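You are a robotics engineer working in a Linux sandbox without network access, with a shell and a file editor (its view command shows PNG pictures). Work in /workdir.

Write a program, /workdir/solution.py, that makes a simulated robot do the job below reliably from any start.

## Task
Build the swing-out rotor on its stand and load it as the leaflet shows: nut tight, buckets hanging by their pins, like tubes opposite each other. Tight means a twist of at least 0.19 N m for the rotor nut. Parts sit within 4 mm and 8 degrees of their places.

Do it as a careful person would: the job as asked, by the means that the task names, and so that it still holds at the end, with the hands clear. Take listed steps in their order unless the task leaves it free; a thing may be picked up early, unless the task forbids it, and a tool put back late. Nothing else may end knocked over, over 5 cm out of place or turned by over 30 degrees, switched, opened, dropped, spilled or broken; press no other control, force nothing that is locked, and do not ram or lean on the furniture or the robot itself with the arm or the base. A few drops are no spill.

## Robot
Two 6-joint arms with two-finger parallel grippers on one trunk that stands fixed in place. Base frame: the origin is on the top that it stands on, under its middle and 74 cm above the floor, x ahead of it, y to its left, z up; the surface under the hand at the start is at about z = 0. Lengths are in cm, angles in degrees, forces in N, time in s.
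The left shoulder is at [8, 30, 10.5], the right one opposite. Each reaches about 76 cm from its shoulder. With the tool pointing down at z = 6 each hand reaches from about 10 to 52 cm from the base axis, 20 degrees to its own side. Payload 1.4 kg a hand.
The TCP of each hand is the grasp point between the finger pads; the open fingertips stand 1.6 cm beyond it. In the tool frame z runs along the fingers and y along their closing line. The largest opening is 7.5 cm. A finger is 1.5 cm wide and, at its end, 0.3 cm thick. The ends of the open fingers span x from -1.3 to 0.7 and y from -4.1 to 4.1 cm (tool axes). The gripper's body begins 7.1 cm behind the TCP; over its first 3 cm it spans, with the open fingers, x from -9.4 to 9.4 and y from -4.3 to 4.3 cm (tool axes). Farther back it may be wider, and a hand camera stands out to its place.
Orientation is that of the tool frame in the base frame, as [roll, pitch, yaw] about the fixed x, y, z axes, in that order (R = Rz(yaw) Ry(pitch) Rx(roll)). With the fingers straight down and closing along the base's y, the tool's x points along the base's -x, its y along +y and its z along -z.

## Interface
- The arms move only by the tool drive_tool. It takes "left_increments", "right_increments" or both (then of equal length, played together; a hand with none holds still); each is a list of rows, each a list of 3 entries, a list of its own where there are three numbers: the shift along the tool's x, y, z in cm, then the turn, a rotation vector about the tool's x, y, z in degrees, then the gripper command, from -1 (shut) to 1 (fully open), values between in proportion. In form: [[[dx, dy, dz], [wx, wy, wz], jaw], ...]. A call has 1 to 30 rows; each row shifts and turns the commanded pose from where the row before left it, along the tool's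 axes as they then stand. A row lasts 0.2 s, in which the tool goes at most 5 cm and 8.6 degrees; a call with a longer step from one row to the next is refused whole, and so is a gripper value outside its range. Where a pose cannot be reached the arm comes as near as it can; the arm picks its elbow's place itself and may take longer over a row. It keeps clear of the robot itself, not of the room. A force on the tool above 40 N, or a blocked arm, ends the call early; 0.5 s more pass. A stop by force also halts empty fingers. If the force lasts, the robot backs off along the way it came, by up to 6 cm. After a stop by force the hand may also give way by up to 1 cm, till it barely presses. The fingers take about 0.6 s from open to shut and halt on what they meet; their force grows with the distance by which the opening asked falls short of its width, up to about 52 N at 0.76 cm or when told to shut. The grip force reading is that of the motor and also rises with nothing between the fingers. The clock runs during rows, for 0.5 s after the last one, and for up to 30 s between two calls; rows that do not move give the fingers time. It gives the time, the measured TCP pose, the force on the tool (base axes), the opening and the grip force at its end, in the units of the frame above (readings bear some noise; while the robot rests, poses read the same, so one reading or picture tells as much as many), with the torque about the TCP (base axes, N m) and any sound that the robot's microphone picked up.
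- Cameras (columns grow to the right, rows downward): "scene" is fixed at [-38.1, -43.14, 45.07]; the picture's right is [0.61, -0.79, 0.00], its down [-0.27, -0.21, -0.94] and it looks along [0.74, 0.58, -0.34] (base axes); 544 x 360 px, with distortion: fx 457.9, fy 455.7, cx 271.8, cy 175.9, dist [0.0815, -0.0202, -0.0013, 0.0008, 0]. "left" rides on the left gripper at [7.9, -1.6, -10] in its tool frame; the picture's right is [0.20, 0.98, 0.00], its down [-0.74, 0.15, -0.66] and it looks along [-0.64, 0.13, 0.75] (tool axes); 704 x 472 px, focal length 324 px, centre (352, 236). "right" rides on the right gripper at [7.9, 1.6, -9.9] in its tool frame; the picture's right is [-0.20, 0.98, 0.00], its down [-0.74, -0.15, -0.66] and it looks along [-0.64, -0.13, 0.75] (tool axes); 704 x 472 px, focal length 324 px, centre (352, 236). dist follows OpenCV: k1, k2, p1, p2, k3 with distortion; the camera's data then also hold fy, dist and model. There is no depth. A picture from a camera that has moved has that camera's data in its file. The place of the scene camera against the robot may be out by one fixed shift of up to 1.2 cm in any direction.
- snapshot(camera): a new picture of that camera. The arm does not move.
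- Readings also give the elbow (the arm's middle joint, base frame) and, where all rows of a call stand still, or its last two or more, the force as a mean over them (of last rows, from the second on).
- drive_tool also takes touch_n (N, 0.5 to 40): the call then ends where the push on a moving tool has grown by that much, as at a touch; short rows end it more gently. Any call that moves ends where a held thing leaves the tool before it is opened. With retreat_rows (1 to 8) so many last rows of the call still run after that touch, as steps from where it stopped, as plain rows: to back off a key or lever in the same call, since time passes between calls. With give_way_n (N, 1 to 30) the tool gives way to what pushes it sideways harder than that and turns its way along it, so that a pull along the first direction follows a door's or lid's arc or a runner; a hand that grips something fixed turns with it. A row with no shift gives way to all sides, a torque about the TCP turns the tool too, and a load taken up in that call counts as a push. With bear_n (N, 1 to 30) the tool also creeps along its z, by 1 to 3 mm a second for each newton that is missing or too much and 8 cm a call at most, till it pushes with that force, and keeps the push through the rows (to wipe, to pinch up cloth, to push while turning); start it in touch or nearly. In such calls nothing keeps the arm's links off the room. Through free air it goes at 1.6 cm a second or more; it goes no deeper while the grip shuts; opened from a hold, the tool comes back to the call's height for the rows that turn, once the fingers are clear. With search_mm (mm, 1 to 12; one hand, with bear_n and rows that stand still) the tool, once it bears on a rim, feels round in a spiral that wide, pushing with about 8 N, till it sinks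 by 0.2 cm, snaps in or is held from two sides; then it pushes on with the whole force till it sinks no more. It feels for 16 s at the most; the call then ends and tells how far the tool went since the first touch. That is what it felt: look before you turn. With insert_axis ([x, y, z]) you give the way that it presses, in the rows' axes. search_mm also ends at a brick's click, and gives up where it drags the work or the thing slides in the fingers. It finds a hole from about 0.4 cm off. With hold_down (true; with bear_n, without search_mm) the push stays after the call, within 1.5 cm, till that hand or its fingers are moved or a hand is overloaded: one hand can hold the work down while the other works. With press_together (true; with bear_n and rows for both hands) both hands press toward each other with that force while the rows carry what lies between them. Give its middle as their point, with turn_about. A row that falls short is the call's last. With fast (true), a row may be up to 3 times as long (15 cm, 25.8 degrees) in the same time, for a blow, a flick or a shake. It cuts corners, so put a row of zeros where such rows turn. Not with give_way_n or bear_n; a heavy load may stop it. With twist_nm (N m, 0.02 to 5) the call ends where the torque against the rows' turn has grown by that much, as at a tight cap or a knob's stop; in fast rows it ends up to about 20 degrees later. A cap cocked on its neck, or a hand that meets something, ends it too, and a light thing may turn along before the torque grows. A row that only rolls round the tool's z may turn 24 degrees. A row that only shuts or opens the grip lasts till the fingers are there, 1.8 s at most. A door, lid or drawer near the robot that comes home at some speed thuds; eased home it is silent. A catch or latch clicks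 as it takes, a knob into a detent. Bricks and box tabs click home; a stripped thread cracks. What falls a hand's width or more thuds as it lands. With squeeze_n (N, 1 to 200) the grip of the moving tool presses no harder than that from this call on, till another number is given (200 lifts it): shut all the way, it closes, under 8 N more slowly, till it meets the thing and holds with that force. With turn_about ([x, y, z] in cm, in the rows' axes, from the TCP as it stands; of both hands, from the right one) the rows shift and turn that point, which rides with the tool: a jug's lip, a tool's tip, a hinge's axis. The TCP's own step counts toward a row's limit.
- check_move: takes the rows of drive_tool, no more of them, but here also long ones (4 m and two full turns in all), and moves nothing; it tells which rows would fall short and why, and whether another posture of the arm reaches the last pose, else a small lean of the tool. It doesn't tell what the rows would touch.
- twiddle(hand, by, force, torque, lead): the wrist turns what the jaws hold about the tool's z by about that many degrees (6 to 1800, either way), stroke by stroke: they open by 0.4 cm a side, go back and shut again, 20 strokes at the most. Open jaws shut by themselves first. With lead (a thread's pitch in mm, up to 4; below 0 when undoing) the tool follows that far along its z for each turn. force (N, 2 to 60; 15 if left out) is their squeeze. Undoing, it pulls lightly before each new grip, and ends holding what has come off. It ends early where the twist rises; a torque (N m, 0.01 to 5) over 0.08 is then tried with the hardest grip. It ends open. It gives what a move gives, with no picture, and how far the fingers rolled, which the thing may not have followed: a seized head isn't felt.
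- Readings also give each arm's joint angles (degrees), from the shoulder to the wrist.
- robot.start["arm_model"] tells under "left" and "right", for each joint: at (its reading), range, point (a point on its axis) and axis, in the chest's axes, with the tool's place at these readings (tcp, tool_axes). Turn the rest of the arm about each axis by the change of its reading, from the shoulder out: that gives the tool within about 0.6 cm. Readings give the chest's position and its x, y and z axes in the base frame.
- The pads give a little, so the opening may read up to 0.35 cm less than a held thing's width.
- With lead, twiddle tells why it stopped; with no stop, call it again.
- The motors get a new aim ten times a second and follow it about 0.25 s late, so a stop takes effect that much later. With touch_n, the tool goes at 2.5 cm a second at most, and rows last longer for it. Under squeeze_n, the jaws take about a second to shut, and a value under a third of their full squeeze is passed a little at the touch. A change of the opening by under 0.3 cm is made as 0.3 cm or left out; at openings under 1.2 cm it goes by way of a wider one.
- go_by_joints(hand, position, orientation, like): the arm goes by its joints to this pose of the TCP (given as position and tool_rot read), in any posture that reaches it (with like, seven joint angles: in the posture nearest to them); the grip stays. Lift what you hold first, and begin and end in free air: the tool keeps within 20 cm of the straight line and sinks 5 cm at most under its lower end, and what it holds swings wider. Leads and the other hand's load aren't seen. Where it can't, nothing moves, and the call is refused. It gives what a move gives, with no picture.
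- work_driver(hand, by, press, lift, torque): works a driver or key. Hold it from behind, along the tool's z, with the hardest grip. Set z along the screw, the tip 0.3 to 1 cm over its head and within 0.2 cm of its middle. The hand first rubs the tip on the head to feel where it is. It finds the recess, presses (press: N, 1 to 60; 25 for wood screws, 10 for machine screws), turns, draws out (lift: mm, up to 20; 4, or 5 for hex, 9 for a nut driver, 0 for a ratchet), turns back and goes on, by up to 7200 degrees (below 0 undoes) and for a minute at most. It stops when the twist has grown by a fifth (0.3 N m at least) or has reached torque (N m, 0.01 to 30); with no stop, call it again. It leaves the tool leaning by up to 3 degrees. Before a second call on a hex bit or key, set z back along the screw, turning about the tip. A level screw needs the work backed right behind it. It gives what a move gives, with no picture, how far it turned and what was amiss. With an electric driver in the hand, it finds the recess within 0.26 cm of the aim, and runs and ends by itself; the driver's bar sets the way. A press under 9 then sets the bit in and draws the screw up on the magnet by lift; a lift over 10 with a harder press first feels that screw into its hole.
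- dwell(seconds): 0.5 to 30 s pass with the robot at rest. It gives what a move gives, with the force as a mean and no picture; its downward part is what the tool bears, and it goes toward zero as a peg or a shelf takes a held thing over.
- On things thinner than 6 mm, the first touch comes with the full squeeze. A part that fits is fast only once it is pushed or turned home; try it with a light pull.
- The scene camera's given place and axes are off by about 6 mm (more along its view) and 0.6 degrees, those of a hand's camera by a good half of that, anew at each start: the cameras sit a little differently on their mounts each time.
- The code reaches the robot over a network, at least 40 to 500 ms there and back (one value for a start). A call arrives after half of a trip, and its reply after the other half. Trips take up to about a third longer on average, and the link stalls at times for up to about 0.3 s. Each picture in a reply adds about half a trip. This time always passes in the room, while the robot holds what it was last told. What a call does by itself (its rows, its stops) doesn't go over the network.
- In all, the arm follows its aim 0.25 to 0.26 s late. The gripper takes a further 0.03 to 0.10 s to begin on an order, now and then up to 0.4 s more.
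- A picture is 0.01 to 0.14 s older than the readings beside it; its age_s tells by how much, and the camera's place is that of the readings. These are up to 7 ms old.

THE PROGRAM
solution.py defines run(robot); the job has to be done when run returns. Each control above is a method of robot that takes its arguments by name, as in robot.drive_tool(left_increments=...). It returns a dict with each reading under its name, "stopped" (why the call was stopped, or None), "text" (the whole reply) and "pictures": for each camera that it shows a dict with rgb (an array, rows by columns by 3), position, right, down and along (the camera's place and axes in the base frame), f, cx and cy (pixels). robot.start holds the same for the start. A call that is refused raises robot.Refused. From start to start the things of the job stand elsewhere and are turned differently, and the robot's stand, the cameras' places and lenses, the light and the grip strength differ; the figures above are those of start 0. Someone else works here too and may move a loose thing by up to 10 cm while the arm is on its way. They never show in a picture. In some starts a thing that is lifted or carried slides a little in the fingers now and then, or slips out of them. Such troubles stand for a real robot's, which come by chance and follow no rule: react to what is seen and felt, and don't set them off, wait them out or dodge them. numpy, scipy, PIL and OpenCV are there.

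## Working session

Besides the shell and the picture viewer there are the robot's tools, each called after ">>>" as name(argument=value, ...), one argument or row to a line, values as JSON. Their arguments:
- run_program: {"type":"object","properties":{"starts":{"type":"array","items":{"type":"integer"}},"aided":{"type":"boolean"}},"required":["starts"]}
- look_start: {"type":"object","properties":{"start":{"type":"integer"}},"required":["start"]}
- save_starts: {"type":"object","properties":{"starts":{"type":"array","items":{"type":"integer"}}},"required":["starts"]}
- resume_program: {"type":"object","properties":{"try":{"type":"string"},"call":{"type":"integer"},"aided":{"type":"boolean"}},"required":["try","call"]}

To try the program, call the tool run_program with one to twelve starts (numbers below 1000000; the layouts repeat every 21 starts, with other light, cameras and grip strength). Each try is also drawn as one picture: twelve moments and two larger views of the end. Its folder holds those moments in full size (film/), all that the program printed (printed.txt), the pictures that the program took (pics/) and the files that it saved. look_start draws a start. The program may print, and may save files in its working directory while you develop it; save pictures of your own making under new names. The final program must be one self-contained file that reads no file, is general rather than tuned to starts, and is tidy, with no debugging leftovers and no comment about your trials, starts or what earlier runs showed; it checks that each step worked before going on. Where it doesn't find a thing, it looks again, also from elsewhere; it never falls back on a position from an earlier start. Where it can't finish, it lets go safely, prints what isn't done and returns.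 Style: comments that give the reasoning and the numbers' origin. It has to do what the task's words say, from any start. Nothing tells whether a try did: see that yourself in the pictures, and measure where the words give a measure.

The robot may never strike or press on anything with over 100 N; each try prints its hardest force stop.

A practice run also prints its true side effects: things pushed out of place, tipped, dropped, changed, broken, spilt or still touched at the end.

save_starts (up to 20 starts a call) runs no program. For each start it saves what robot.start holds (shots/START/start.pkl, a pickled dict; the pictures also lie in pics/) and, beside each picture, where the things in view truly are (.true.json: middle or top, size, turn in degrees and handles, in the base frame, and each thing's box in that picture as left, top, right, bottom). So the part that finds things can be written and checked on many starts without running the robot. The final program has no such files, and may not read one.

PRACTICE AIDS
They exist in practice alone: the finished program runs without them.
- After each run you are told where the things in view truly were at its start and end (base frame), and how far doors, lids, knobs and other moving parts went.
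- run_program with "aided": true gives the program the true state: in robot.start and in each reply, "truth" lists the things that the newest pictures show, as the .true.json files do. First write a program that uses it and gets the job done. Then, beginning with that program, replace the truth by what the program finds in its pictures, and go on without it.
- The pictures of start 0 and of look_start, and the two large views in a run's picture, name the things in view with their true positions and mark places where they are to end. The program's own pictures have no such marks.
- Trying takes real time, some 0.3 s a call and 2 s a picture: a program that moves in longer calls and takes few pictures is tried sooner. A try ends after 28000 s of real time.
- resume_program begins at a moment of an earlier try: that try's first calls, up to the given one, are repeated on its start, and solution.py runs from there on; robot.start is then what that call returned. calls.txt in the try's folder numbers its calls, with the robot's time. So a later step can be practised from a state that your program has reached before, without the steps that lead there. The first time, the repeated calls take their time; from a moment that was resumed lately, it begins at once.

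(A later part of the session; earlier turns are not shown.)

```bash
cd /workdir && cat src/j_job.py
```

```text
# ---------------------------------------------------------------------------- the job

class Seat(collections.namedtuple("Seat", "parent local entry mouth within keyed", defaults=[True])):
    """A place for a part, at `local` in the parent thing's frame (or on the table).

    The part passes over the parent when it is `entry` higher, and begins to fit at `mouth`
    higher, where it should be `within` that much of the middle. If `keyed`, its turn matters.
    """

    @property
    def frame(self):
        """Upright under the mouth, even if the parent is a bucket that hangs a little askew."""
        if not self.parent:
            return self.local
        frame = self.parent.frame @ self.local
        return upright(carry(frame, self.mouth * EZ) - self.mouth * EZ, yaw_of(frame))

    @property
    def deep(self):
        """Whether it is a long smooth bore, which guides the part by itself."""
        return self.mouth > 5

    @property
    def chain(self):
        return [self.parent, *self.parent.bearers] if self.parent else []

    def in_view(self, arm, tool):
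        """Whether its mouth is well inside the picture's near edge, 36 degrees off the middle."""
        _, down, along = carry(inv(tool @ arm.eye.mount), carry(self.frame, self.mouth * EZ))
        return down > -0.6 * along


ROTOR_LEVEL = SHOULDER + COLLAR.height
WASHER_LEVEL = ROTOR_LEVEL + ROTOR.height
NUT_LEVEL = WASHER_LEVEL + WASHER.height
THREAD = 0.8  # the nut drops on to the stud until it is this far from the washer
TWIST = 0.29  # N m beyond friction: 0.19 is asked, and the stand begins to spin at about 0.8
SLEEVE_FLOOR, TUBE_FLOOR = 0.8, 0.6  # of a sleeve in its bucket, and of a tube in its sleeve
ORDER = ([COLLAR], [ROTOR], [WASHER], [NUT], [BUCKET], [SLEEVE], TUBES)
TOLERANCE = (0.4, 8.0)  # how far off and how askew the task lets a part sit
SPARE_ROUNDS = 14  # for troubles, in each step of the leaflet
HOVER = 1.4  # the room under a part, or under the fingertips, before they come down


def clearance(shape, frame):
    """How high a hand rises from its grip for the fingertips to be well over the part."""
    return HOVER + (shape.radius + 0.8 if lies(frame) else shape.height - GRIPS[shape].floor)


def pick_lift(shape, frame):
    """How high a hand stands over its grip to look, and to draw the part out."""
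    return RACK.height + 1 if shape in TUBES and not lies(frame) else clearance(shape, frame)


def spot_at(frame, keyed=False):
    """A place on the table to set a part down on for a while."""
    return Seat(None, frame, 0.5, 0.0, 0.5, keyed)


def home_of(thing):
    """The place where a part stands now: on the table, or in a hole of the rack."""
    frame, depth = upright(thing.place, yaw_of(thing.frame)), RACK.height - TUBE_FOOT
    return Seat(None, frame, depth + 0.5, depth, 0.15) if thing.shape in TUBES else spot_at(frame)


def slant_cost(shape, pitch):
    """What a hand's pitch costs in fitting a part: the camera must look down on the close fits.

    Past 33 degrees it loses sight of a tube's tip, but that finds its hole from 5 mm off.
    """
    cost = np.where(pitch > 33, 3.0, 0.0) if shape in TUBES else np.where(pitch > 47, np.inf, 0.0)
    return np.where((pitch < -25) | (pitch > 78), np.inf, cost)


class Job(Lookout):
    inspected = tight = reviewed = False
    fruitless = 0  # searches
    targets = ()  # the seats still to try for the held part, the best first
    target = None  # the one that it is being fitted into

    def seats_for(self, shape):
        """The free seats for this kind of part, farthest first, as a hand reaches over the near."""
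        world = self.world
        if shape is BUCKET:
            place = pose((FORK_RADIUS, 0, FORK_FLOOR + PIN_RADIUS - PIN_HEIGHT))
            seats = [Seat(world.of(ROTOR)[0], upright((0, 0, 0), yaw) @ place, 6.3, 1.0, 0.06)
                     for yaw in range(0, 360, 90)]
        elif shape is SLEEVE or shape in TUBES:
            holder, floor, within = ((BUCKET, SLEEVE_FLOOR, 0.06) if shape is SLEEVE
                                     else (SLEEVE, TUBE_FLOOR, 0.15))
            seats = [Seat(thing, pose(floor * EZ), holder.height - floor, holder.height - floor,
                          within) for thing in world.of(holder) if thing.seat]
        else:
            level, mouth, within = {COLLAR: (SHOULDER, SHAFT_TOP, 0.09),
                                    ROTOR: (ROTOR_LEVEL, SHAFT_TOP, 0.05),
                                    WASHER: (WASHER_LEVEL, STUD_TOP, 0.05),
                                    NUT: (NUT_LEVEL + THREAD, STUD_TOP, 0.05)}[shape]
            seats = [Seat(world.of(STAND)[0], pose(level * EZ), STUD_TOP - level, mouth - level,
                          within)]
        done = [thing for thing in world.of(*(TUBES if shape in TUBES else [shape])) if thing.seat]

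        def allowed(seat):
            # Seats side by side are 9 cm apart, opposite ones 12.7. Like tubes go opposite.
            apart = [(norm(seat.frame[:2, 3] - thing.place[:2]), thing.shape) for thing in done]
            return all(distance > 4 and (shape not in TUBES or (distance > 11) == (other is shape))
                       for distance, other in apart)

        return sorted(filter(allowed, seats), key=self.nearness)

    def nearness(self, seat):
        return -norm(seat.frame[:3, 3] - self.arms[0].linkage.base)

    def under(self, seat):
        """What a seat rests on: the grips are made to pass it closely."""
        on_stand = seat.parent and seat.parent.shape is STAND
        return [thing for thing in self.world.things
                if thing is seat.parent or (on_stand and thing.parent is seat.parent)]

    def merits(self, arm, thing, frame=None, seat=None):
        """The merit of each grip on a part: where it stands or would stand, or in a seat."""
        shape = thing.shape
        frame = seat.frame if seat else thing.frame if frame is None else frame
        lift = seat.entry + HOVER if seat else pick_lift(shape, frame)
        skip = [thing, *self.under(seat)] if seat else [thing, thing.parent]
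        return self.planner.merit(arm, grips_on(shape, frame), lift, GRIPS[shape].width + SLACK, skip)

    def free_spots(self, thing, radius):
        """Spots on the table with this much room and some to spare, to set a part down on."""
        width = int(4 * radius + 8)
        table = cv2.blur(self.world.table, (width, width)).ravel()
        spots = TABLE_GRID[(table > -0.1) & (TABLE_GRID % 2 == 0).all(1)]
        for other in self.world.things:
            if other is not thing:
                spots = spots[other.distance(spots) > radius + 3.5 + 3 * (other.shape is STAND)]
        return spots[norm(spots - MAST_PLACE) > 14 + radius]

    def handovers(self, thing, period, picks, ends):
        """Options, as plan() lists them, to set a part down for the other hand or a better grip."""
        last = max(self.arms, key=lambda arm: ends[arm].max())
        spots = self.free_spots(thing, thing.shape.radius)
        for arm in (arm for arm in self.arms if np.isfinite(picks[arm].max())):
            cost = sum((norm(spots - each.linkage.base * (1, 1, 0)) - best) ** 2
                       for each, best in ((last, 28), (arm, 33 + 10 * (arm is last))))
            for _ in range(min(5, len(spots))):
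                spot = spots[cost.argmin()]
                cost[norm(spots - spot) < 5] = np.inf
                there = {each: self.merits(each, thing, upright(spot)) for each in {arm, last}}
                for k in range(int(period // 10) or 1):
                    put, take = (np.roll(there[each], -k, 0) if period else
                                 over_turns(there[each], 0) for each in (arm, last))
                    rest = (take + ends[last]).max() / 2 - 2.5
                    yield ((picks[arm] + over_turns(put, period)) / 2 + rest, arm,
                           spot_at(upright(spot, YAWS[k]), period > 0))

    def plan(self, thing, seat):
        """The best way to take a part toward its seat: merit, arm, grip and where it goes next."""
        shape, fallen = thing.shape, lies(thing.frame)
        period = shape.period if thing.turn_known else 0
        picks = {arm: self.merits(arm, thing) for arm in self.arms}
        tools = grips_on(shape, thing.frame)
        for arm, tool in thing.failed:
            apart = norm(rotvec((tools @ inv(tool)).reshape(-1, 4, 4))).reshape(tools.shape[:2])
            picks[arm] -= 3 * np.exp(-(apart / 25) ** 2)
        ends = {arm: over_turns(self.merits(arm, thing, seat=seat), period)
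                - slant_cost(shape, PITCHES) for arm in self.arms}
        if fallen:  # to stand it up the hand tips by a right angle, and should then slant little
            final = LYING_PITCHES + np.c_[[90, -90]]
            for arm, end in ends.items():
                if shape in TUBES:
                    ends[arm] = np.interp(final, PITCHES, np.maximum(end.max(0), -20), -20, -20)
                else:  # with the head behind the hand, the fingers' broad side would meet a pin
                    ends[arm] = -(abs(final) + (final < 0) * (12 + 40 * (shape is BUCKET))) / 4
        options = [(picks[arm] + ends[arm], arm, seat) for arm in self.arms]
        if shape not in TUBES and not fallen and max(merits.max() for merits, *_ in options) < 0.4:
            options += self.handovers(thing, period, picks, ends)
        merits, arm, target = max(options, key=lambda option: option[0].max())
        return merits.max(), arm, np.unravel_index(merits.argmax(), merits.shape), target

    def inspect(self, thing, enough, others=()):
        """Looks at a thing from close by and from different sides, until it was seen often enough.

        For each picture that showed it, tells which of the others were seen.
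        """
        sightings, used = [], []
        for _ in range(enough + 3):
            top = max(each.place[2] + each.shape.height for each in [thing, *others])
            tools = pose([*thing.place[:2], top + 3], hand_axes(YAWS[:, None], PITCHES))
            merits = np.array([self.planner.merit(arm, tools, 1.3, OPEN, ()) for arm in self.arms])
            for yaw in used:
                merits -= 2 * np.exp(-(wrap(YAWS - yaw) / 35) ** 2)[:, None]
            if not np.isfinite(merits.max()):
                break
            arm, yaw, pitch = np.unravel_index(merits.argmax(), merits.shape)
            used.append(YAWS[yaw])
            self.move(self.arms[arm], tools[yaw, pitch], OPEN)
            seen, *rest = self.look(self.arms[arm], thing, *others)
            sightings += [rest] if seen else []
            if len(sightings) == enough or thing not in self.world.things:
                break
        return sightings

    def headroom(self, arm, tool, gap, least, *skip):
        """How far a hand can go straight up from a pose: at best until it is over all parts."""
        lifts = np.arange(least, max(12.5 - tool[2, 3], least + 0.5), 1.0)
        tools = raised(tool, lifts)
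        free = (self.planner.leeway(arm, tools) > 2) & (self.planner.room(arm, tools, gap, None, skip) > 0.5)
        return lifts[max(np.cumprod(free).sum() - 1, 0)]

    def pick(self, arm, thing, grip):
        """Takes a part. Returns False, with empty hand, if it stands otherwise than planned."""
        shape, planned, turn_known = thing.shape, thing.frame, thing.turn_known
        width, floor, squeeze = GRIPS[shape]
        low = clearance(shape, planned)
        high = self.headroom(arm, grips_on(shape, planned)[grip], width + SLACK,
                             pick_lift(shape, planned), thing)
        for k, lift in enumerate([high, low] if high > low + 2 else [low]):
            goal = raised(grips_on(shape, thing.frame)[grip], lift)
            if k == 0:
                self.move(arm, goal, width + SLACK)
            else:
                arm.follow([goal])
            seen = self.look(arm, thing)[0]
            if seen is False or (seen is None and lift == low):
                raise Trouble(f"the {shape.name} is not where it was")
            change = step_between(planned, thing.frame, thing.landmark)
            turned = (shape.period or lies(planned)) and abs(change[5]) > 10
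            if norm(change[:3]) > 1.2 or turned or thing.turn_known != turn_known:
                return False
        if not turn_known and not lies(planned):
            raise Trouble(f"the pins of the {shape.name} are not seen")
        if not arm.reaches(raised(grips_on(shape, thing.frame)[grip], -0.3)):
            raise Trouble(f"the arm does not get down to the {shape.name}")
        for _ in range(3):
            goal = grips_on(shape, thing.frame)[grip]
            arm.arrive(goal, goal[:3, 3], 0.12, tries=2)
            if self.look(arm, thing)[0] is False:
                raise Trouble(f"the {shape.name} has moved away")
            miss = grips_on(shape, thing.frame)[grip][:3, 3] - arm.true()[:3, 3]
            if norm(miss[:2]) < 0.22 and abs(miss[2]) < 0.12:
                break
        local = inv(arm.true()) @ thing.frame
        arm.shut(squeeze)
        if abs(arm.gap - width + 0.1) > 0.45:
            raise Trouble(f"the fingers missed the {shape.name}")
        # The pads set the part midway between them, and parallel to them.
        held, from_pads = carry(local, (floor + 0.7) * EZ), lever(-(floor + 0.7) * EZ)
        straighten = about(held, np.degrees(np.cross(local[:3, 2], EY) * -local[1, 2]))
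        self.world.put(thing, arm, pose(-held[1] * EY) @ straighten @ local,
                       from_pads @ spread(0.08, 2.0 if shape in TUBES else 1.2) @ from_pads.T)
        arm.load, thing.seat, thing.checked, self.target = thing, None, False, None
        arm.rise(high)
        return True

    def turned(self, arm, seat):
        """The seat in the turn in which the held part is best brought there; None if it can't be."""
        shape, local = arm.load.shape, arm.load.local
        if seat.mouth and slant_cost(shape, math.degrees(math.atan2(-local[0, 2], -local[2, 2]))) > 9:
            return None
        turns = pose(axes=rot(np.outer(np.arange(0, 360, seat.keyed and shape.period or 10), EZ)))
        merits = self.planner.merit(arm, seat.frame @ turns @ inv(local), seat.entry + HOVER,
                                    arm.gap + 1.0, self.under(seat))
        if not np.isfinite(merits.max()):
            return None
        return seat._replace(local=seat.local @ turns[merits.argmax()])

    def bring(self, arm, seat):
        """Brings the held part over its seat. Returns the seat in the turn that is to be used."""
        tool = raised(seat.frame @ inv(arm.load.local), seat.entry + HOVER)
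        if seat.parent and not seat.in_view(arm, tool):
            # A long part in a slanting hand hides its seat, so first look from farther back.
            ahead = heading(hand_angles(tool)[0])
            views = np.array([pose(up * EZ - back * ahead) @ tool
                              for back in (3, 6, 9, 12, 15) for up in (0, 1.5, 3, 5, -3)])
< truncated lines 274-351 >
...was held up may have
        # slid between the fingers instead, and a tube swings aside unfelt, so it is checked early.
        for level in [seat.mouth - 2] * (thing.shape in TUBES) + [0.1 if seat.deep else -0.05]:
            self.lower(arm, seat, level)
            seen = self.look(arm, thing, *seat.chain)[0]
            aside = norm(carry(inv(thing.frame) @ seat.frame, seat.mouth * EZ)[:2])
            if (seen is False or aside > 1.3
                    or self.height_over(arm, seat) > level + (0.5 if seat.deep else 0.35)):
                return False
        return True

    def insert(self, arm, seat):
        """Puts the held part into its seat. Returns the seat in the turn that the part has."""
        seat = self.bring(arm, seat)
        if not seat.mouth:
            self.line_up(arm, seat, 0.7)
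            arm.sink(self.height_over(arm, seat) + 0.2)
            return seat
        for _ in range(3):
            if seat.entry > seat.mouth + 1:
                self.line_up(arm, seat._replace(within=0.12), seat.entry + 0.3)
            self.line_up(arm, seat, seat.mouth + 0.2 + seat.within)
            if self.push_home(arm, seat):
                return seat
            arm.rise(max(seat.mouth + 0.5 - self.height_over(arm, seat), 0.3))
            self.sight(arm, seat)
        raise Trouble(f"the {arm.load.shape.name} does not go into its place")

    def note_released(self, arm, seat):
        thing, arm.load = arm.load, None
        thing.seat, thing.merit = seat if seat.parent else None, 1.0
        self.world.put(thing, seat.parent, seat.local, play_of(thing.shape) if seat.parent
                       else resting(thing.shape, seat.local, 0.4))

    def let_go(self, arm, seat):
        """Opens, draws back, and looks how the part sits."""
        thing = arm.load
        arm.set_opening(arm.gap + 1.1)
        self.note_released(arm, seat)
        arm.rise(clearance(thing.shape, thing.frame))
        if self.look(arm, thing, *seat.chain)[0]:
            thing.checked = self.sits(thing)

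    @staticmethod
    def sits(thing, within=0.3, tilt=5.0):
        """Whether a part is in its seat; unless told so, by a stricter measure than the task's."""
        if not thing.seat:
            return False
        off = carry(thing.local, thing.shape.landmark) - carry(thing.seat.local, thing.shape.landmark)
        return max(norm(off[:2]), off[2]) < within and (thing.seat.deep or tilt_of(thing.local) < tilt)

    def ways_down(self, arm):
        """Spots in easy reach for the held part: to stand on, or to lie on, ready for a new grip."""
        shape, base = arm.load.shape, arm.linkage.base * (1, 1, 0)

        def some(radius):
            spots = self.free_spots(arm.load, radius)
            cost = abs(norm(spots - base) - 32) + 0.2 * norm(spots - self.world.of(STAND)[0].place)
            return spots[np.argsort(cost + 12 * self.planner.random.random(len(spots)))[:25]]

        standing, lying = [spot_at(upright(spot)) for spot in some(shape.radius)], []
        for spot in some(shape.height / 2 - 1.5) if shape.fallen else ():
            # The wrist tips back far enough for the next grip only if the part lies across the arm.
            for axis in shape.fallen.axes[abs(shape.fallen.axes @ unit(spot - base) - 0.2) < 0.09]:
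                tip = rot(math.degrees(math.acos(axis[2])) * unit(np.cross(EZ, axis)))
                lying.append(spot_at(pose(spot + shape.fallen.level * EZ, tip) @ pose(-shape.middle)))
        return lying + standing if shape in TUBES else standing + lying

    def place(self, arm):
        """Puts the held part into the first of its targets that this grip allows, or down."""
        for targets in (self.targets, self.ways_down(arm)):
            while targets:
                seat = self.turned(arm, targets.pop(0))
                if seat:
                    return self.let_go(arm, self.insert(arm, seat))
        raise Trouble(f"there is no place to put the {arm.load.shape.name}")

    def transfer(self, thing, seat):
        """Brings a part to a seat, or a step nearer to it. Tells if there is a way to do so."""
        merit, arm, grip, target = self.plan(thing, seat)
        if not np.isfinite(merit):
            return False
        tool = grips_on(thing.shape, thing.frame)[grip]
        if not thing.parent and not lies(thing.frame):
            thing.homes = [home_of(thing)]
        # If the target will not do, another seat may; else the part is put back and taken anew.
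        self.targets = [target, target, *self.seats_for(thing.shape), *thing.homes]
        try:
            if self.pick(arm, thing, grip):
                self.place(arm)
        except Trouble:
            thing.failed.append((arm, tool))
            self.inspected &= thing.shape is not ROTOR  # the shaft's turn may be mistaken
            raise
        return True

    def fit_one(self, shapes):
        """Brings one part of these kinds to its seat, or a step nearer to it."""
        pairs = [(thing, seat) for shape in shapes for seat in self.seats_for(shape)
                 for thing in self.world.of(shape) if not thing.seat]
        pairs.sort(key=lambda pair: (round(self.nearness(pair[1]), 1),
                                     norm(pair[0].place - self.arms[0].linkage.base)))
        if not any(self.transfer(*pair) for pair in pairs):
            raise Trouble(f"no {shapes[0].name} can be {'reached' if pairs else 'found'}")

    def check(self, thing):
        """Finds out how a part sits that was let go over its seat, and sets it anew if need be."""
        if not self.inspect(thing, 2):  # it may have stayed at the mouth
            self.world.put(thing, thing.parent, raised(thing.seat.local, thing.seat.mouth), ASKEW)
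            if not self.inspect(thing, 2):
                self.lose(thing)
                raise Trouble(f"the {thing.shape.name} is not in its place")
        thing.checked = self.sits(thing)
        if not thing.checked:
            self.transfer(thing, thing.seat)
            raise Trouble(f"the {thing.shape.name} did not sit right")

    def stroke_for(self, nut):
        """The arm, first yaw, pitch and sweep of the best clockwise stroke round the nut."""
        seat = nut.seat._replace(local=pose(NUT_LEVEL * EZ), entry=THREAD + 1)
        merits = np.array([self.merits(arm, nut, seat=seat) for arm in self.arms])
        worst = np.minimum.accumulate([np.roll(merits, k, 1) for k in range(19)])
        worst = worst + 1.2 * np.sqrt(np.arange(19))[:, None, None, None]
        steps, arm, yaw, pitch = np.unravel_index(worst.argmax(), worst.shape)
        if steps < 3:
            raise Trouble("there is no room to turn the nut")
        return self.arms[arm], yaw, pitch, 10.0 * steps

    def nut_height(self, arm, nut):
        """Measures how far the nut still is from the washer."""
        self.world.loosen(nut, spread((0.01, 0.01, 0.07), 0.2))
        if not self.look(arm, nut, nut.parent)[0]:
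            nut.checked = False
            raise Trouble("the nut is not seen on its stud")
        return nut.local[2, 3] - NUT_LEVEL

    def tighten(self):
        """Runs the nut down, stroke by stroke, until the hand has twice felt the twist asked."""
        nut, opening = self.world.of(NUT)[0], GRIPS[NUT].width + SLACK
        arm, yaw, pitch, sweep = self.stroke_for(nut)
        turns = np.linspace(0, -sweep, int(sweep / 7.5) + 1)

        def tools():
            first = grips_on(NUT, upright(nut.place, yaw_of(nut.parent.frame)))[yaw, pitch]
            return np.array([about(nut.place, turn * EZ) @ first for turn in turns])

        at = len(turns) // 2
        self.move(arm, raised(tools()[at], NUT.height + 1), opening)
        self.nut_height(arm, nut)
        # The fingers slip at about 0.015 N m for each newton of squeeze, which spares the thread.
        squeeze, idle, felt = 30, [0.1], 0
        # The thread's pitch is 1.25 mm, so 6.5 turns lead down; twice as many are allowed.
        for _ in range(int(13 * 360 / sweep)):
            arm.follow(tools()[at::-1])
            height = self.nut_height(arm, nut)
            arm.arrive(tools()[0], nut.place, 0.15, tries=2)
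            arm.shut(squeeze)
            aims = arm.aims_for(raised(tools(), -0.25 if height > THREAD - 0.15 else -0.08))
            # Fingers that slip for long climb off the nut, so near its seat it goes row by row.
            at, stride, twists = 0, 1 if height < 0.3 else 6, []
            while at < len(aims) - 1 and felt < 2 and sum(each > TWIST / 2 for each in twists) < 4:
                arm.run(aims[at + 1:at + stride + 1])
                at = min(at + stride, len(aims) - 1)
                twists.append(arm.twist - np.median(idle))
                felt += twists[-1] > TWIST
                if twists[-1] < TWIST / 2:
                    idle.append(arm.twist)
            arm.set_opening(opening)
            if felt == 2:
                arm.rise(NUT.height + 1)
                if self.nut_height(arm, nut) > 0.25:
                    raise Trouble("the nut jams before it is down")
                nut.seat, self.tight = nut.seat._replace(local=pose(NUT_LEVEL * EZ)), True
                return
            squeeze += 8 * (max(twists) > TWIST / 2)
        raise Trouble("the nut does not get tight")

    def recover(self):
        """After a trouble: finds out what the hands still hold, and lifts them straight clear."""
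        for arm in self.arms:
            if arm.parked:
                continue
            arm.play([arm.aim] * 3)
            if arm.load and not arm.holds():
                seat = self.target
                if seat and norm(arm.load.place[:2] - seat.frame[:2, 3]) < 1:
                    self.note_released(arm, seat)  # it may well have dropped into its place
                else:
                    self.lose(arm.load)
                    arm.load = None
            if not arm.load and arm.opening == 0 and arm.gap > 0.4:
                arm.set_opening(arm.gap + 1.1)
            lifts = np.arange(0.5, 12, 0.5)
            tools = raised(arm.true(), lifts)
            room = np.minimum(self.planner.room(arm, tools, arm.gap, arm.load), 1.2)
            reached = np.cumprod(self.planner.leeway(arm, tools) > 1)
            arm.rise(lifts[np.argmax(np.where(reached, room + 0.3 * np.minimum(lifts, 3), -9))])

    def lacking(self, shapes):
        """How many parts of these kinds are not in their seats."""
        return sum(shape.count - sum(bool(thing.seat) for thing in self.world.of(shape))
                   for shape in shapes)

    def open_step(self):
        """The kinds of part of the first step that is not done; None if all are."""
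        return next((shapes for shapes in ORDER
                     if self.lacking(shapes) or (NUT in shapes and not self.tight)), None)

    def undone(self):
        if not self.world:
            return ["all"]
        steps = [f"{self.lacking([shape])} x {shape.name}" for shapes in ORDER for shape in shapes
                 if self.lacking([shape])]
        return steps + ["tightening the nut"] * (not self.tight) or ["the last check"]

    def advance(self):
        """Does the next thing that is due. Returns False once there is none."""
        holding = [arm for arm in self.arms if arm.load]
        unchecked = [thing for thing in self.world.things if thing.seat and not thing.checked]
        shapes = self.open_step()
        if holding:
            self.place(holding[0])
        elif unchecked:
            self.check(unchecked[0])
        elif not shapes:
            if self.reviewed:
                return False
            self.reviewed = True
            self.review()
        elif not self.world.of(STAND)[0].turn_known or not self.inspected:
            self.inspected = len(self.inspect(self.world.of(STAND)[0], 2)) > 0
            if not (self.inspected and self.world.of(STAND)[0].turn_known):
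                raise Trouble("the stand's shaft is not seen")
        elif NUT in shapes and any(nut.seat for nut in self.world.of(NUT)):
            self.tighten()
        else:
            if self.fruitless < 4 and not self.search(shapes):
                self.fruitless += 1
            self.fit_one(shapes)
        return True

    def work(self):
        rounds, shaken = collections.Counter(), False
        while True:
            shapes = self.open_step() or TUBES
            rounds[shapes[0]] += 1
            if rounds[shapes[0]] > SPARE_ROUNDS + 3 * sum(shape.count for shape in shapes):
                raise Stuck("too much has gone wrong")
            try:
                if shaken:
                    self.recover()
                shaken = False
                if not self.advance():
                    return
            except Trouble as trouble:
                print(trouble)
                shaken = True

    def review(self):
        """Looks over the loaded rotor from two sides. Only the tubes can still be set anew."""
        parts = [thing for thing in self.world.things if thing.seat]
        for thing in parts:  # they are measured afresh
            self.world.put(thing, thing.parent, thing.seat.local, play_of(thing.shape))
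        sightings = self.inspect(self.world.of(STAND)[0], 2, parts)
        for thing, seen in zip(parts, zip(*sightings)):
            gone = thing.shape in TUBES and False in seen and not any(seen)
            if gone or not self.sits(thing, *TOLERANCE):
                print(f"a {thing.shape.name} does not look right")
                thing.checked = thing.shape not in TUBES

    def build(self):
        self.survey()
        self.search(PARTS)
        if not self.world.of(STAND):
            raise Stuck("the stand is not found")
        self.work()

    def leave(self):
        """Sets down what a hand still holds, and takes both hands clear."""
        for arm in self.arms:
            self.targets = list(arm.load.homes) if arm.load else []
            for _ in range(3 * bool(arm.load)):
                with contextlib.suppress(Trouble):
                    self.recover()
                    if arm.load:
                        self.place(arm)
            if arm.load:  # all else has failed, so it is let go as low as there is room for
                lifts = np.arange(0, -20, -0.5)
                room = self.planner.room(arm, raised(arm.true(), lifts), arm.gap, arm.load)
                with contextlib.suppress(Trouble):
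                    arm.sink(-lifts[np.argmax(room < 0.3)])
                arm.load, arm.opening = None, min(arm.gap + 1.1, OPEN)
        for arm in 2 * self.arms:
            with contextlib.suppress(Trouble):
                self.recover()
                self.park(arm)


def run(robot):
    job = Job(robot)
    try:
        job.build()
        print("The rotor is built and loaded.")
    except (Stuck, Trouble) as reason:
        print(f"Given up: {reason}. Not done: {', '.join(job.undone())}.")
    if job.world:
        job.leave()
```

```bash
cd /workdir && sed -n 268,355p src/j_job.py
```

```text
        tool = raised(seat.frame @ inv(arm.load.local), seat.entry + HOVER)
        if seat.parent and not seat.in_view(arm, tool):
            # A long part in a slanting hand hides its seat, so first look from farther back.
            ahead = heading(hand_angles(tool)[0])
            views = np.array([pose(up * EZ - back * ahead) @ tool
                              for back in (3, 6, 9, 12, 15) for up in (0, 1.5, 3, 5, -3)])
            good = ((self.planner.leeway(arm, views) > 2)
                    & (self.planner.room(arm, views, arm.gap, arm.load) > 0.6)
                    & [seat.in_view(arm, view) for view in views])
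            if good.any():
                self.move(arm, views[good.argmax()])
                self.sight(arm, seat)
        for _ in range(2):  # once more if the part or its seat turns out to have shifted
            seat = self.target = self.turned(arm, seat)
            if not seat:
                raise Trouble(f"the {arm.load.shape.name} has slid too far in the fingers")
            self.move(arm, raised(seat.frame @ inv(arm.load.local), seat.entry + HOVER))
            self.sight(arm, seat)
            miss = step_between(arm.load.frame, raised(seat.frame, seat.entry + HOVER),
                                arm.load.place)
            if norm(miss[:3]) < 1.2 and norm(miss[3:5]) < 4:
                break
        return seat

    def sight(self, arm, seat):
        """Measures the held part and its seat in one picture."""
        self.world.loosen(arm.load, 0.001 * slacks_of(arm.load)[0] + spread(0.01, 0.1))
        seen = self.look(arm, arm.load, *seat.chain)
        if seen[0] is False:  # it may have swung far
            self.world.loosen(arm.load, 8 * slacks_of(arm.load)[0])
            seen = self.look(arm, arm.load, *seat.chain)
        if not seen[0] and seat.mouth:  # unseen, it can only be set down on the table
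            self.targets = [each for k, each in enumerate(self.targets) if k < 1 or not each.mouth]
            raise Trouble(f"the {arm.load.shape.name} is not seen in the hand")
        if False in seen[1:] and not any(seen[1:]):
            raise Trouble(f"the {seat.parent.shape.name} is not where it was")

    def line_up(self, arm, seat, height):
        """Holds the part this high over its seat, and corrects until a picture agrees."""
        for _ in range(4):
            wanted = raised(seat.frame, height)
            arm.arrive(wanted @ inv(arm.load.local), wanted[:3, 3], seat.within)
            self.sight(arm, seat)
            miss = step_between(arm.load.frame, raised(seat.frame, height), arm.load.place)
            twist = abs(miss[5]) if arm.load.shape.period and seat.mouth else 0
            if norm(miss[:2]) < 1.3 * seat.within and norm(miss[3:5]) < 1.5 and twist < 1:
                break

    @staticmethod
    def height_over(arm, seat):
        return arm.load.landmark[2] - carry(seat.frame, arm.load.shape.landmark)[2]

    def lower(self, arm, seat, level):
        """Lowers the held part to a level over its seat. Tells if it got there."""
        start = self.height_over(arm, seat)
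        for asked in np.linspace(start, level, max(int((start - level) / 1.3), 0) + 2)[1:]:
            arm.sink(self.height_over(arm, seat) - asked)
            # The arm gives way by 1 cm to 10 N, so a part that is held up is pressed gently.
            for size in (0.1, 0.2, 0.3, None):
                height = self.height_over(arm, seat)
                if height < asked + 0.22:
                    break
                if size is None:
                    return False
                self.wiggle(arm, size)
                if height < seat.mouth - 0.2:  # it is in its hole, so friction holds it back
                    arm.sink(np.clip(self.height_over(arm, seat) - asked, 0, 0.35))
        return True

    @staticmethod
    def wiggle(arm, size):
        """Feels round for the hole, rocking the part so that it does not jam."""
        aim, place, angles = arm.aim, arm.load.place, np.arange(12) * 60.0
        rocked = arm.shake(aim, place, 1.2 * np.sin(np.radians(angles * 1.5 + 45)))
        twists = 16 * size * (arm.load.shape.period > 0) * np.sin(np.radians(angles / 2))
        arm.run([*(pose(size * heading(angle)) @ about(place, twist * EZ) @ each
                   for angle, twist, each in zip(angles, twists, rocked)), aim])

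    def push_home(self, arm, seat):
        """Lowers a part that is lined up all the way. Tells if it went in."""
        thing = arm.load
        if not self.lower(arm, seat, max(seat.mouth - 0.7, 0)):
            return False
        # A part slides the last millimetre of a deep bore by itself. One that was held up may have
        # slid between the fingers instead, and a tube swings aside unfelt, so it is checked early.
        for level in [seat.mouth - 2] * (thing.shape in TUBES) + [0.1 if seat.deep else -0.05]:
            self.lower(arm, seat, level)
            seen = self.look(arm, thing, *seat.chain)[0]
```

>>> run_program(
  starts=[61,64,65],
)

```text
start 61: the program ran to its end; ended at 1028 s after 443 calls; force stops 0; side effects: none; picture: runs/033_start61/film.png
truly, at the start (base frame, cm): rotor stand middle [30.3, 15.6, 6.3], turned 125.0 degrees; collar middle [42.5, 11.4, 0.6], turned 103.0 degrees; rotor middle [23.5, 37.6, 1.3], turned -104.0 degrees; thick washer middle [17.5, -5.6, 0.4], turned -149.0 degrees; swing bucket middle [25.5, 66.7, 4.0], turned 61.0 degrees; tube sleeve middle [47.7, -15.9, 4.3], turned -93.0 degrees; yellow tube middle [38.3, 1.4, 6.6], turned -87.0 degrees; swing bucket middle [41.2, 56.5, 4.0], turned -93.0 degrees; tube sleeve middle [33.2, -24.4, 4.3], turned -134.0 degrees; red tube middle [39.0, -11.8, 6.6], turned -87.0 degrees; swing bucket middle [46.8, 45.6, 4.0], turned 10.0 degrees; tube sleeve middle [43.6, 25.7, 4.3], turned 27.0 degrees; yellow tube middle [38.6, -3.0, 6.6], turned -87.0 degrees; swing bucket middle [42.7, 37.3, 4.0], turned -126.0 degrees; tube sleeve middle [21.2, -15.0, 4.3], turned 13.0 degrees; red tube middle [38.8, -7.4, 6.6], turned -87.0 degrees
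truly, at the end (base frame, cm): rotor stand middle [30.3, 15.6, 6.3], turned 125.0 degrees; collar middle [30.3, 15.6, 7.2], turned 107.0 degrees; rotor middle [30.3, 15.6, 9.1], turned -141.0 degrees; thick washer middle [30.2, 15.6, 10.8], turned -109.0 degrees; swing bucket middle [25.5, 66.7, 4.0], turned 61.0 degrees; tube sleeve middle [47.7, -15.9, 4.3], turned -93.0 degrees; yellow tube middle [38.3, 1.4, 6.6], turned -87.0 degrees; swing bucket middle [41.2, 56.5, 4.0], turned -93.0 degrees; tube sleeve middle [33.2, -24.4, 4.3], turned -134.0 degrees; red tube middle [39.0, -11.8, 6.6], turned -87.0 degrees; swing bucket middle [46.8, 45.6, 4.0], turned 10.0 degrees; tube sleeve middle [43.6, 25.7, 4.3], turned 27.0 degrees; yellow tube middle [38.6, -3.0, 6.6], turned -87.0 degrees; swing bucket middle [42.7, 37.3, 4.0], turned -126.0 degrees; tube sleeve middle [21.2, -15.0, 4.3], turned 13.0 degrees; red tube middle [38.8, -7.4, 6.6], turned -87.0 degrees
the rotor has slipped out of the fingers
the washer has slipped out of the fingers
the nut has slipped out of the fingers
the left hand is held back
the left hand is held back
the right hand is held back
the left hand is held back
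the right hand is held back
the left hand is held back
the right hand is held back
the right hand is held back
the left hand is held back
the left hand is held back
the left hand is held back
the right hand is held back
the left hand is held back
the right hand is held back
the right hand is held back
the left hand is held back
Given up: too much has gone wrong. Not done: 1 x nut, 4 x bucket, 4 x sleeve, 2 x red tube, 2 x yellow tube, tightening the nut.

start 64: the program ran to its end; ended at 643 s after 267 calls; force stops 0; side effects: none; picture: runs/033_start64/film.png
truly, at the start (base frame, cm): rotor stand middle [28.1, 6.3, 6.3], turned -29.0 degrees; collar middle [40.7, 12.7, 0.6], turned 122.0 degrees; rotor middle [25.3, 26.2, 1.3], turned -72.0 degrees; thick washer middle [37.0, -42.9, 0.4], turned -68.0 degrees; swing bucket middle [29.0, 42.4, 4.0], turned -98.0 degrees; tube sleeve middle [43.1, -39.0, 4.3], turned -163.0 degrees; yellow tube middle [46.5, -7.5, 6.6], turned -82.0 degrees; swing bucket middle [46.9, 47.9, 4.0], turned -113.0 degrees; tube sleeve middle [32.9, -10.8, 4.3], turned -56.0 degrees; red tube middle [48.3, -20.6, 6.6], turned -82.0 degrees; swing bucket middle [44.2, 35.5, 4.0], turned -51.0 degrees; tube sleeve middle [24.7, -10.3, 4.3], turned -147.0 degrees; yellow tube middle [47.1, -11.9, 6.6], turned -82.0 degrees; swing bucket middle [48.6, 16.1, 4.0], turned 131.0 degrees; tube sleeve middle [12.8, -11.1, 4.3], turned -170.0 degrees; red tube middle [47.7, -16.3, 6.6], turned -82.0 degrees
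truly, at the end (base frame, cm): 
the rotor has slipped out of the fingers
the washer has slipped out of the fingers
the nut has slipped out of the fingers
the right arm was stopped: out of reach
the right arm was stopped: out of reach
the right arm was stopped: out of reach
the right arm was stopped: out of reach
the right arm was stopped: out of reach
the right arm was stopped: out of reach
the right arm was stopped: out of reach
the right arm was stopped: out of reach
the right arm was stopped: out of reach
the right arm was stopped: out of reach
the right arm was stopped: out of reach
the right arm was stopped: out of reach
the right arm was stopped: out of reach
the right arm was stopped: out of reach
the right arm was stopped: out of reach
the right arm was stopped: out of reach
Given up: too much has gone wrong. Not done: 1 x nut, 4 x bucket, 4 x sleeve, 2 x red tube, 2 x yellow tube, tightening the nut.

start 65: the program ran to its end; ended at 2159 s after 957 calls; force stops 0; side effects: none; picture: runs/033_start65/film.png
truly, at the start (base frame, cm): rotor stand middle [32.7, 16.0, 6.3], turned 76.0 degrees; collar middle [21.2, 22.9, 0.6], turned -48.0 degrees; rotor middle [19.9, 36.4, 1.3], turned 92.0 degrees; thick washer middle [20.2, -15.2, 0.4], turned 114.0 degrees; swing bucket middle [3.2, 48.2, 4.0], turned -68.0 degrees; tube sleeve middle [-1.5, 10.8, 4.3], turned 116.0 degrees; yellow tube middle [36.6, 1.8, 6.6], turned -89.0 degrees; swing bucket middle [13.4, 52.6, 4.0], turned -147.0 degrees; tube sleeve middle [51.5, -7.6, 4.3], turned -73.0 degrees; red tube middle [36.9, -11.4, 6.6], turned -89.0 degrees; swing bucket middle [29.0, 50.0, 4.0], turned -60.0 degrees; tube sleeve middle [12.2, 15.5, 4.3], turned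 79.0 degrees; yellow tube middle [36.7, -2.6, 6.6], turned -89.0 degrees; swing bucket middle [36.6, 30.1, 4.0], turned -82.0 degrees; tube sleeve middle [3.1, 18.0, 4.3], turned 8.0 degrees; red tube middle [36.8, -7.0, 6.6], turned -89.0 degrees
truly, at the end (base frame, cm): rotor stand middle [32.7, 16.0, 6.3], turned 76.0 degrees; rotor middle [32.7, 16.0, 9.1], turned -15.0 degrees; thick washer middle [32.7, 16.0, 10.8], turned 142.0 degrees; swing bucket middle [26.6, 17.8, 6.7], turned 165.0 degrees; tube sleeve middle [34.5, 22.3, 7.8], turned -167.0 degrees; yellow tube middle [38.9, 14.6, 10.1], turned -57.0 degrees; swing bucket middle [39.0, 14.5, 6.7], turned 165.0 degrees; tube sleeve middle [26.5, 17.8, 7.8], turned -47.0 degrees; red tube middle [34.6, 22.4, 10.1], turned -48.0 degrees; swing bucket middle [34.5, 22.2, 6.7], turned -105.0 degrees; tube sleeve middle [31.1, 9.7, 7.8], turned 69.0 degrees; yellow tube middle [26.4, 17.8, 10.1], turned -81.0 degrees; swing bucket middle [31.2, 9.8, 6.7], turned -105.0 degrees; tube sleeve middle [38.9, 14.5, 7.8], turned 38.0 degrees; red tube middle [31.2, 9.7, 10.1], turned -73.0 degrees; rotor nut middle [32.7, 16.0, 12.1], turned 175.0 degrees
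the rotor has slipped out of the fingers
the washer has slipped out of the fingers
the nut has slipped out of the fingers
the nut is not seen on its stud
the bucket has slipped out of the fingers
the left arm was stopped: out of reach
the sleeve has slipped out of the fingers
the yellow tube has slipped out of the fingers
the red tube has slipped out of the fingers
The rotor is built and loaded.
```

```bash
cd /workdir && for s in 61 64; do echo "== $s"; n=$(grep -n "nut has slipped" runs/033_start$s/dev.txt | head -1 | cut -d: -f1); sed -n "$((n-8)),$((n+42))p" runs/033_start$s/dev.txt | cut -c1-220; done
```

```text
== 61
 173  === state saved
 173  search (nut) -> True 
 173  plan nut[30.2  2.  -0. ] seat(stand [30.5 15.6 12.1]) -> (4.14,L,(28,2),seat(stand [30.5 15.6 12.1])) 
 175   look#59 l T nut q0.91 s1.00 x3
 177   look#60 l T nut q0.90 s1.00 x4
 180   arrive z1.8 [-0.3 -0.2 -4.4] [-0.6  1.1 -1.6] rot 0.2
 181   look#61 l T nut q0.82 s1.00 x10 | *nut q0.89 s0.93 x8
 186   PRINT rig: let go at 5.4
 187  pick L nut[30.2  2.2  7.2] (28,2) !! the nut has slipped out of the fingers
 187  PRINT the nut has slipped out of the fingers
 189  recover ->  
 189  === state saved
 193   look#62 r  *sta q0.62 s0.37 x15 +nut[26.8  7.8 -0. ]
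 193  search (nut) -> True 
 193  plan nut[26.8  7.8 -0. ] seat(stand [30.9 15.6 11.8]) -> (4.15,L,(23,2),seat(stand [30.9 15.6 11.8])) 
 196   look#63 l T nut q0.46 s0.86 x53 | *nut q0.82 s0.60 x4 | *sle q0.52 s0.36 x13
 198   look#64 l T *G3 q0.80 s0.18 x22 | *rot q0.75 s0.29 x1 | nut q0.86 s1.00 x27 | *nut q0.87 s1.00 x13
 201   arrive z1.4 [ 1.3 -0.  -3.4] [ 1.1  0.1 -3.2] rot 0.5
 202   look#65 l T nut q0.85 s0.68 x2 | *nut q0.90 s0.52 x1
 204   arrive z1.3 [ 1.1  0.  -4.3] [ 1.1  0.  -3.9] rot 0.4
 204  pick L nut[27.4  8.1 -0.6] (23,2) !! the left hand is held back
 204  PRINT the left hand is held back
 206  recover ->  
 206  === state saved
 206  search (nut) -> True 
 206  plan nut[27.4  8.1 -0.6] seat(stand [30.8 15.7 12.1]) -> (0.83,L,(21,0),seat(table [-4. 64.  0.])) 
 208   look#66 l T *G3 q0.83 s0.23 x1 | nut q0.91 s0.55 x13 | *nut q0.95 s0.59 x1
 210   look#67 l T nut q0.79 s0.84 x3 | *nut q0.98 s0.42 x3
 213   arrive z1.3 [-1.7  2.7 -4.1] [ 2.6 -2.9 -4.4] rot 0.7
 214   look#68 l T nut q0.82 s0.86 x9
 216   arrive z1.4 [ 1.3 -4.4 -3.7] [ 1.4 -3.5 -3.6] rot 0.8
 217   look#69 l T nut q0.82 s0.86 x10
 218   arrive z1.4 [ 1.9 -2.8 -3.9] rot 0.7
 218  pick L nut[27.3  8.3 -0.5] (21,0) !! the left hand is held back
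 218  PRINT the left hand is held back
 220  recover ->  
 220  === state saved
 220  search (nut) -> True 
 220  plan nut[27.3  8.3 -0.5] seat(stand [30.7 15.7 12.1]) -> (-0.09,R,(5,9),seat(table [14. -4.  0.])) 
 225   look#70 r T nut q0.97 s0.31 x10
 227   look#71 r T nut q0.78 s1.00 x5
 230   arrive z1.3 [-0.4 -1.  -4. ] [-0.6 -0.8 -3.8] rot 0.4
 231   look#72 r T nut q0.74 s1.00 x3
 233   arrive z1.3 [-0.1 -1.3 -3.6] [-0.1 -1.1 -3.1] rot 0.3
 234   look#73 r T nut q0.75 s1.00 x3
 236   arrive z1.3 [ 0.  -1.4 -3.4] [-0.1 -1.2 -3.2] rot 0.5
 236  pick R nut[27.3  8.2 -0.6] (5,9) !! the right hand is held back
 236  PRINT the right hand is held back
 238  recover ->  
 238  === state saved
 238  search (nut) -> True 
== 64
 188  === state saved
 188  search (nut) -> True 
 188  plan nut[ 17.7 -18.8  -0.1] seat(stand [28.5  6.3 12.1]) -> (4.71,R,(9,5),seat(stand [28.5  6.3 12.1])) 
 190   look#59 r T *sle q0.79 s0.56 x3 | nut q0.95 s1.00 x8
 192   look#60 r T nut q0.92 s1.00 x6 | *sle q0.81 s0.53 x13
 195   arrive z1.9 [-1.6  0.5 -1.8] [-0.4 -0.1 -0. ] rot 0.5
 196   look#61 r T nut q0.82 s1.00 x16 | *nut q0.90 s1.00 x8
 201   PRINT rig: let go at 5.5
 202  pick R nut[ 17.4 -19.1   8.1] (9,5) !! the nut has slipped out of the fingers
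 202  PRINT the nut has slipped out of the fingers
 204  recover ->  
 204  === state saved
 208   look#62 l  
 212   look#63 r   +nut[ 11.4 -21.5  -0. ]
 212  search (nut) -> True 
 212  plan nut[ 11.4 -21.5  -0. ] seat(stand [28.6  6.3 12.1]) -> (2.24,R,(6,0),seat(table [14.  2.  0.])) 
 214   look#64 r T nut q0.66 s1.00 x41 | *nut q0.89 s1.00 x10
 215   STOP out of reach [-0.04, 0.02, 0.03] [2.2, 1.8, 1.2] gap 4.75 ["right hand out of reach, approached as far as the arm can: row 1 (row 1: the arm would meet the robot's body; short by 1.6 cm and 1.0 degrees)"]
 215  pick R nut[ 11.5 -21.9  -0.2] (6,0) !! the right arm was stopped: out of reach
 215  PRINT the right arm was stopped: out of reach
 217  recover ->  
 217  === state saved
 217  search (nut) -> True 
 217  plan nut[ 11.5 -21.9  -0.2] seat(stand [28.6  6.3 12.1]) -> (0.73,R,(7,2),seat(table [14.  2.  0.])) 
 218   STOP out of reach [-0.01, 0.06, 0.0] [1.3, 1.3, 1.4] gap 4.75 ["right hand out of reach, approached as far as the arm can: row 4 (row 4: the arm would meet the robot's body; short by 0.9 cm and 0.0 degrees)"]
 218  pick R nut[ 11.5 -21.9  -0.2] (7,2) !! the right arm was stopped: out of reach
 218  PRINT the right arm was stopped: out of reach
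 220  recover ->  
 220  === state saved
 220  search (nut) -> True 
 220  plan nut[ 11.5 -21.9  -0.2] seat(stand [28.6  6.3 12.1]) -> (-0.58,R,(6,0),seat(table [14.  2.  0.])) 
 221   STOP out of reach [0.01, -0.07, 0.04] [-1.3, -0.8, -1.8] gap 4.75 ["right hand out of reach, approached as far as the arm can: row 3 (row 3: the arm would meet the robot's body; short by 0.6 cm and 5.0 degrees)"]
 221  pick R nut[ 11.5 -21.9  -0.2] (6,0) !! the right arm was stopped: out of reach
 221  PRINT the right arm was stopped: out of reach
 223  recover ->  
 223  === state saved
 223  search (nut) -> True 
 223  plan nut[ 11.5 -21.9  -0.2] seat(stand [28.6  6.3 12.1]) -> (-1.78,R,(7,2),seat(table [14.  2.  0.])) 
 224   STOP out of reach [0.0, 0.05, -0.01] [2.1, -1.0, 1.4] gap 4.75 ["right hand out of reach, approached as far as the arm can: row 6 (row 6: the arm would meet the robot's body; short by 1.8 cm and 3.0 degrees)"]
 224  pick R nut[ 11.5 -21.9  -0.2] (7,2) !! the right arm was stopped: out of reach
 224  PRINT the right arm was stopped: out of reach
 226  recover ->  
 226  === state saved
 226  search (nut) -> True 
 226  plan nut[ 11.5 -21.9  -0.2] seat(stand [28.6  6.3 12.1]) -> (-3.09,R,(6,0),seat(table [14.  2.  0.])) 
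 227   STOP out of reach [0.0, -0.07, -0.01] [-1.4, 1.0, -0.1] gap 4.75 ["right hand out of reach, approached as far as the arm can: row 4 (row 4: the arm would meet the robot's body; short by 0.2 cm and 5.0 degrees)"]
 227  pick R nut[ 11.5 -21.9  -0.2] (6,0) !! the right arm was stopped: out of reach
 227  PRINT the right arm was stopped: out of reach
 229  recover ->  
 229  === state saved
 229  search (nut) -> True 
```

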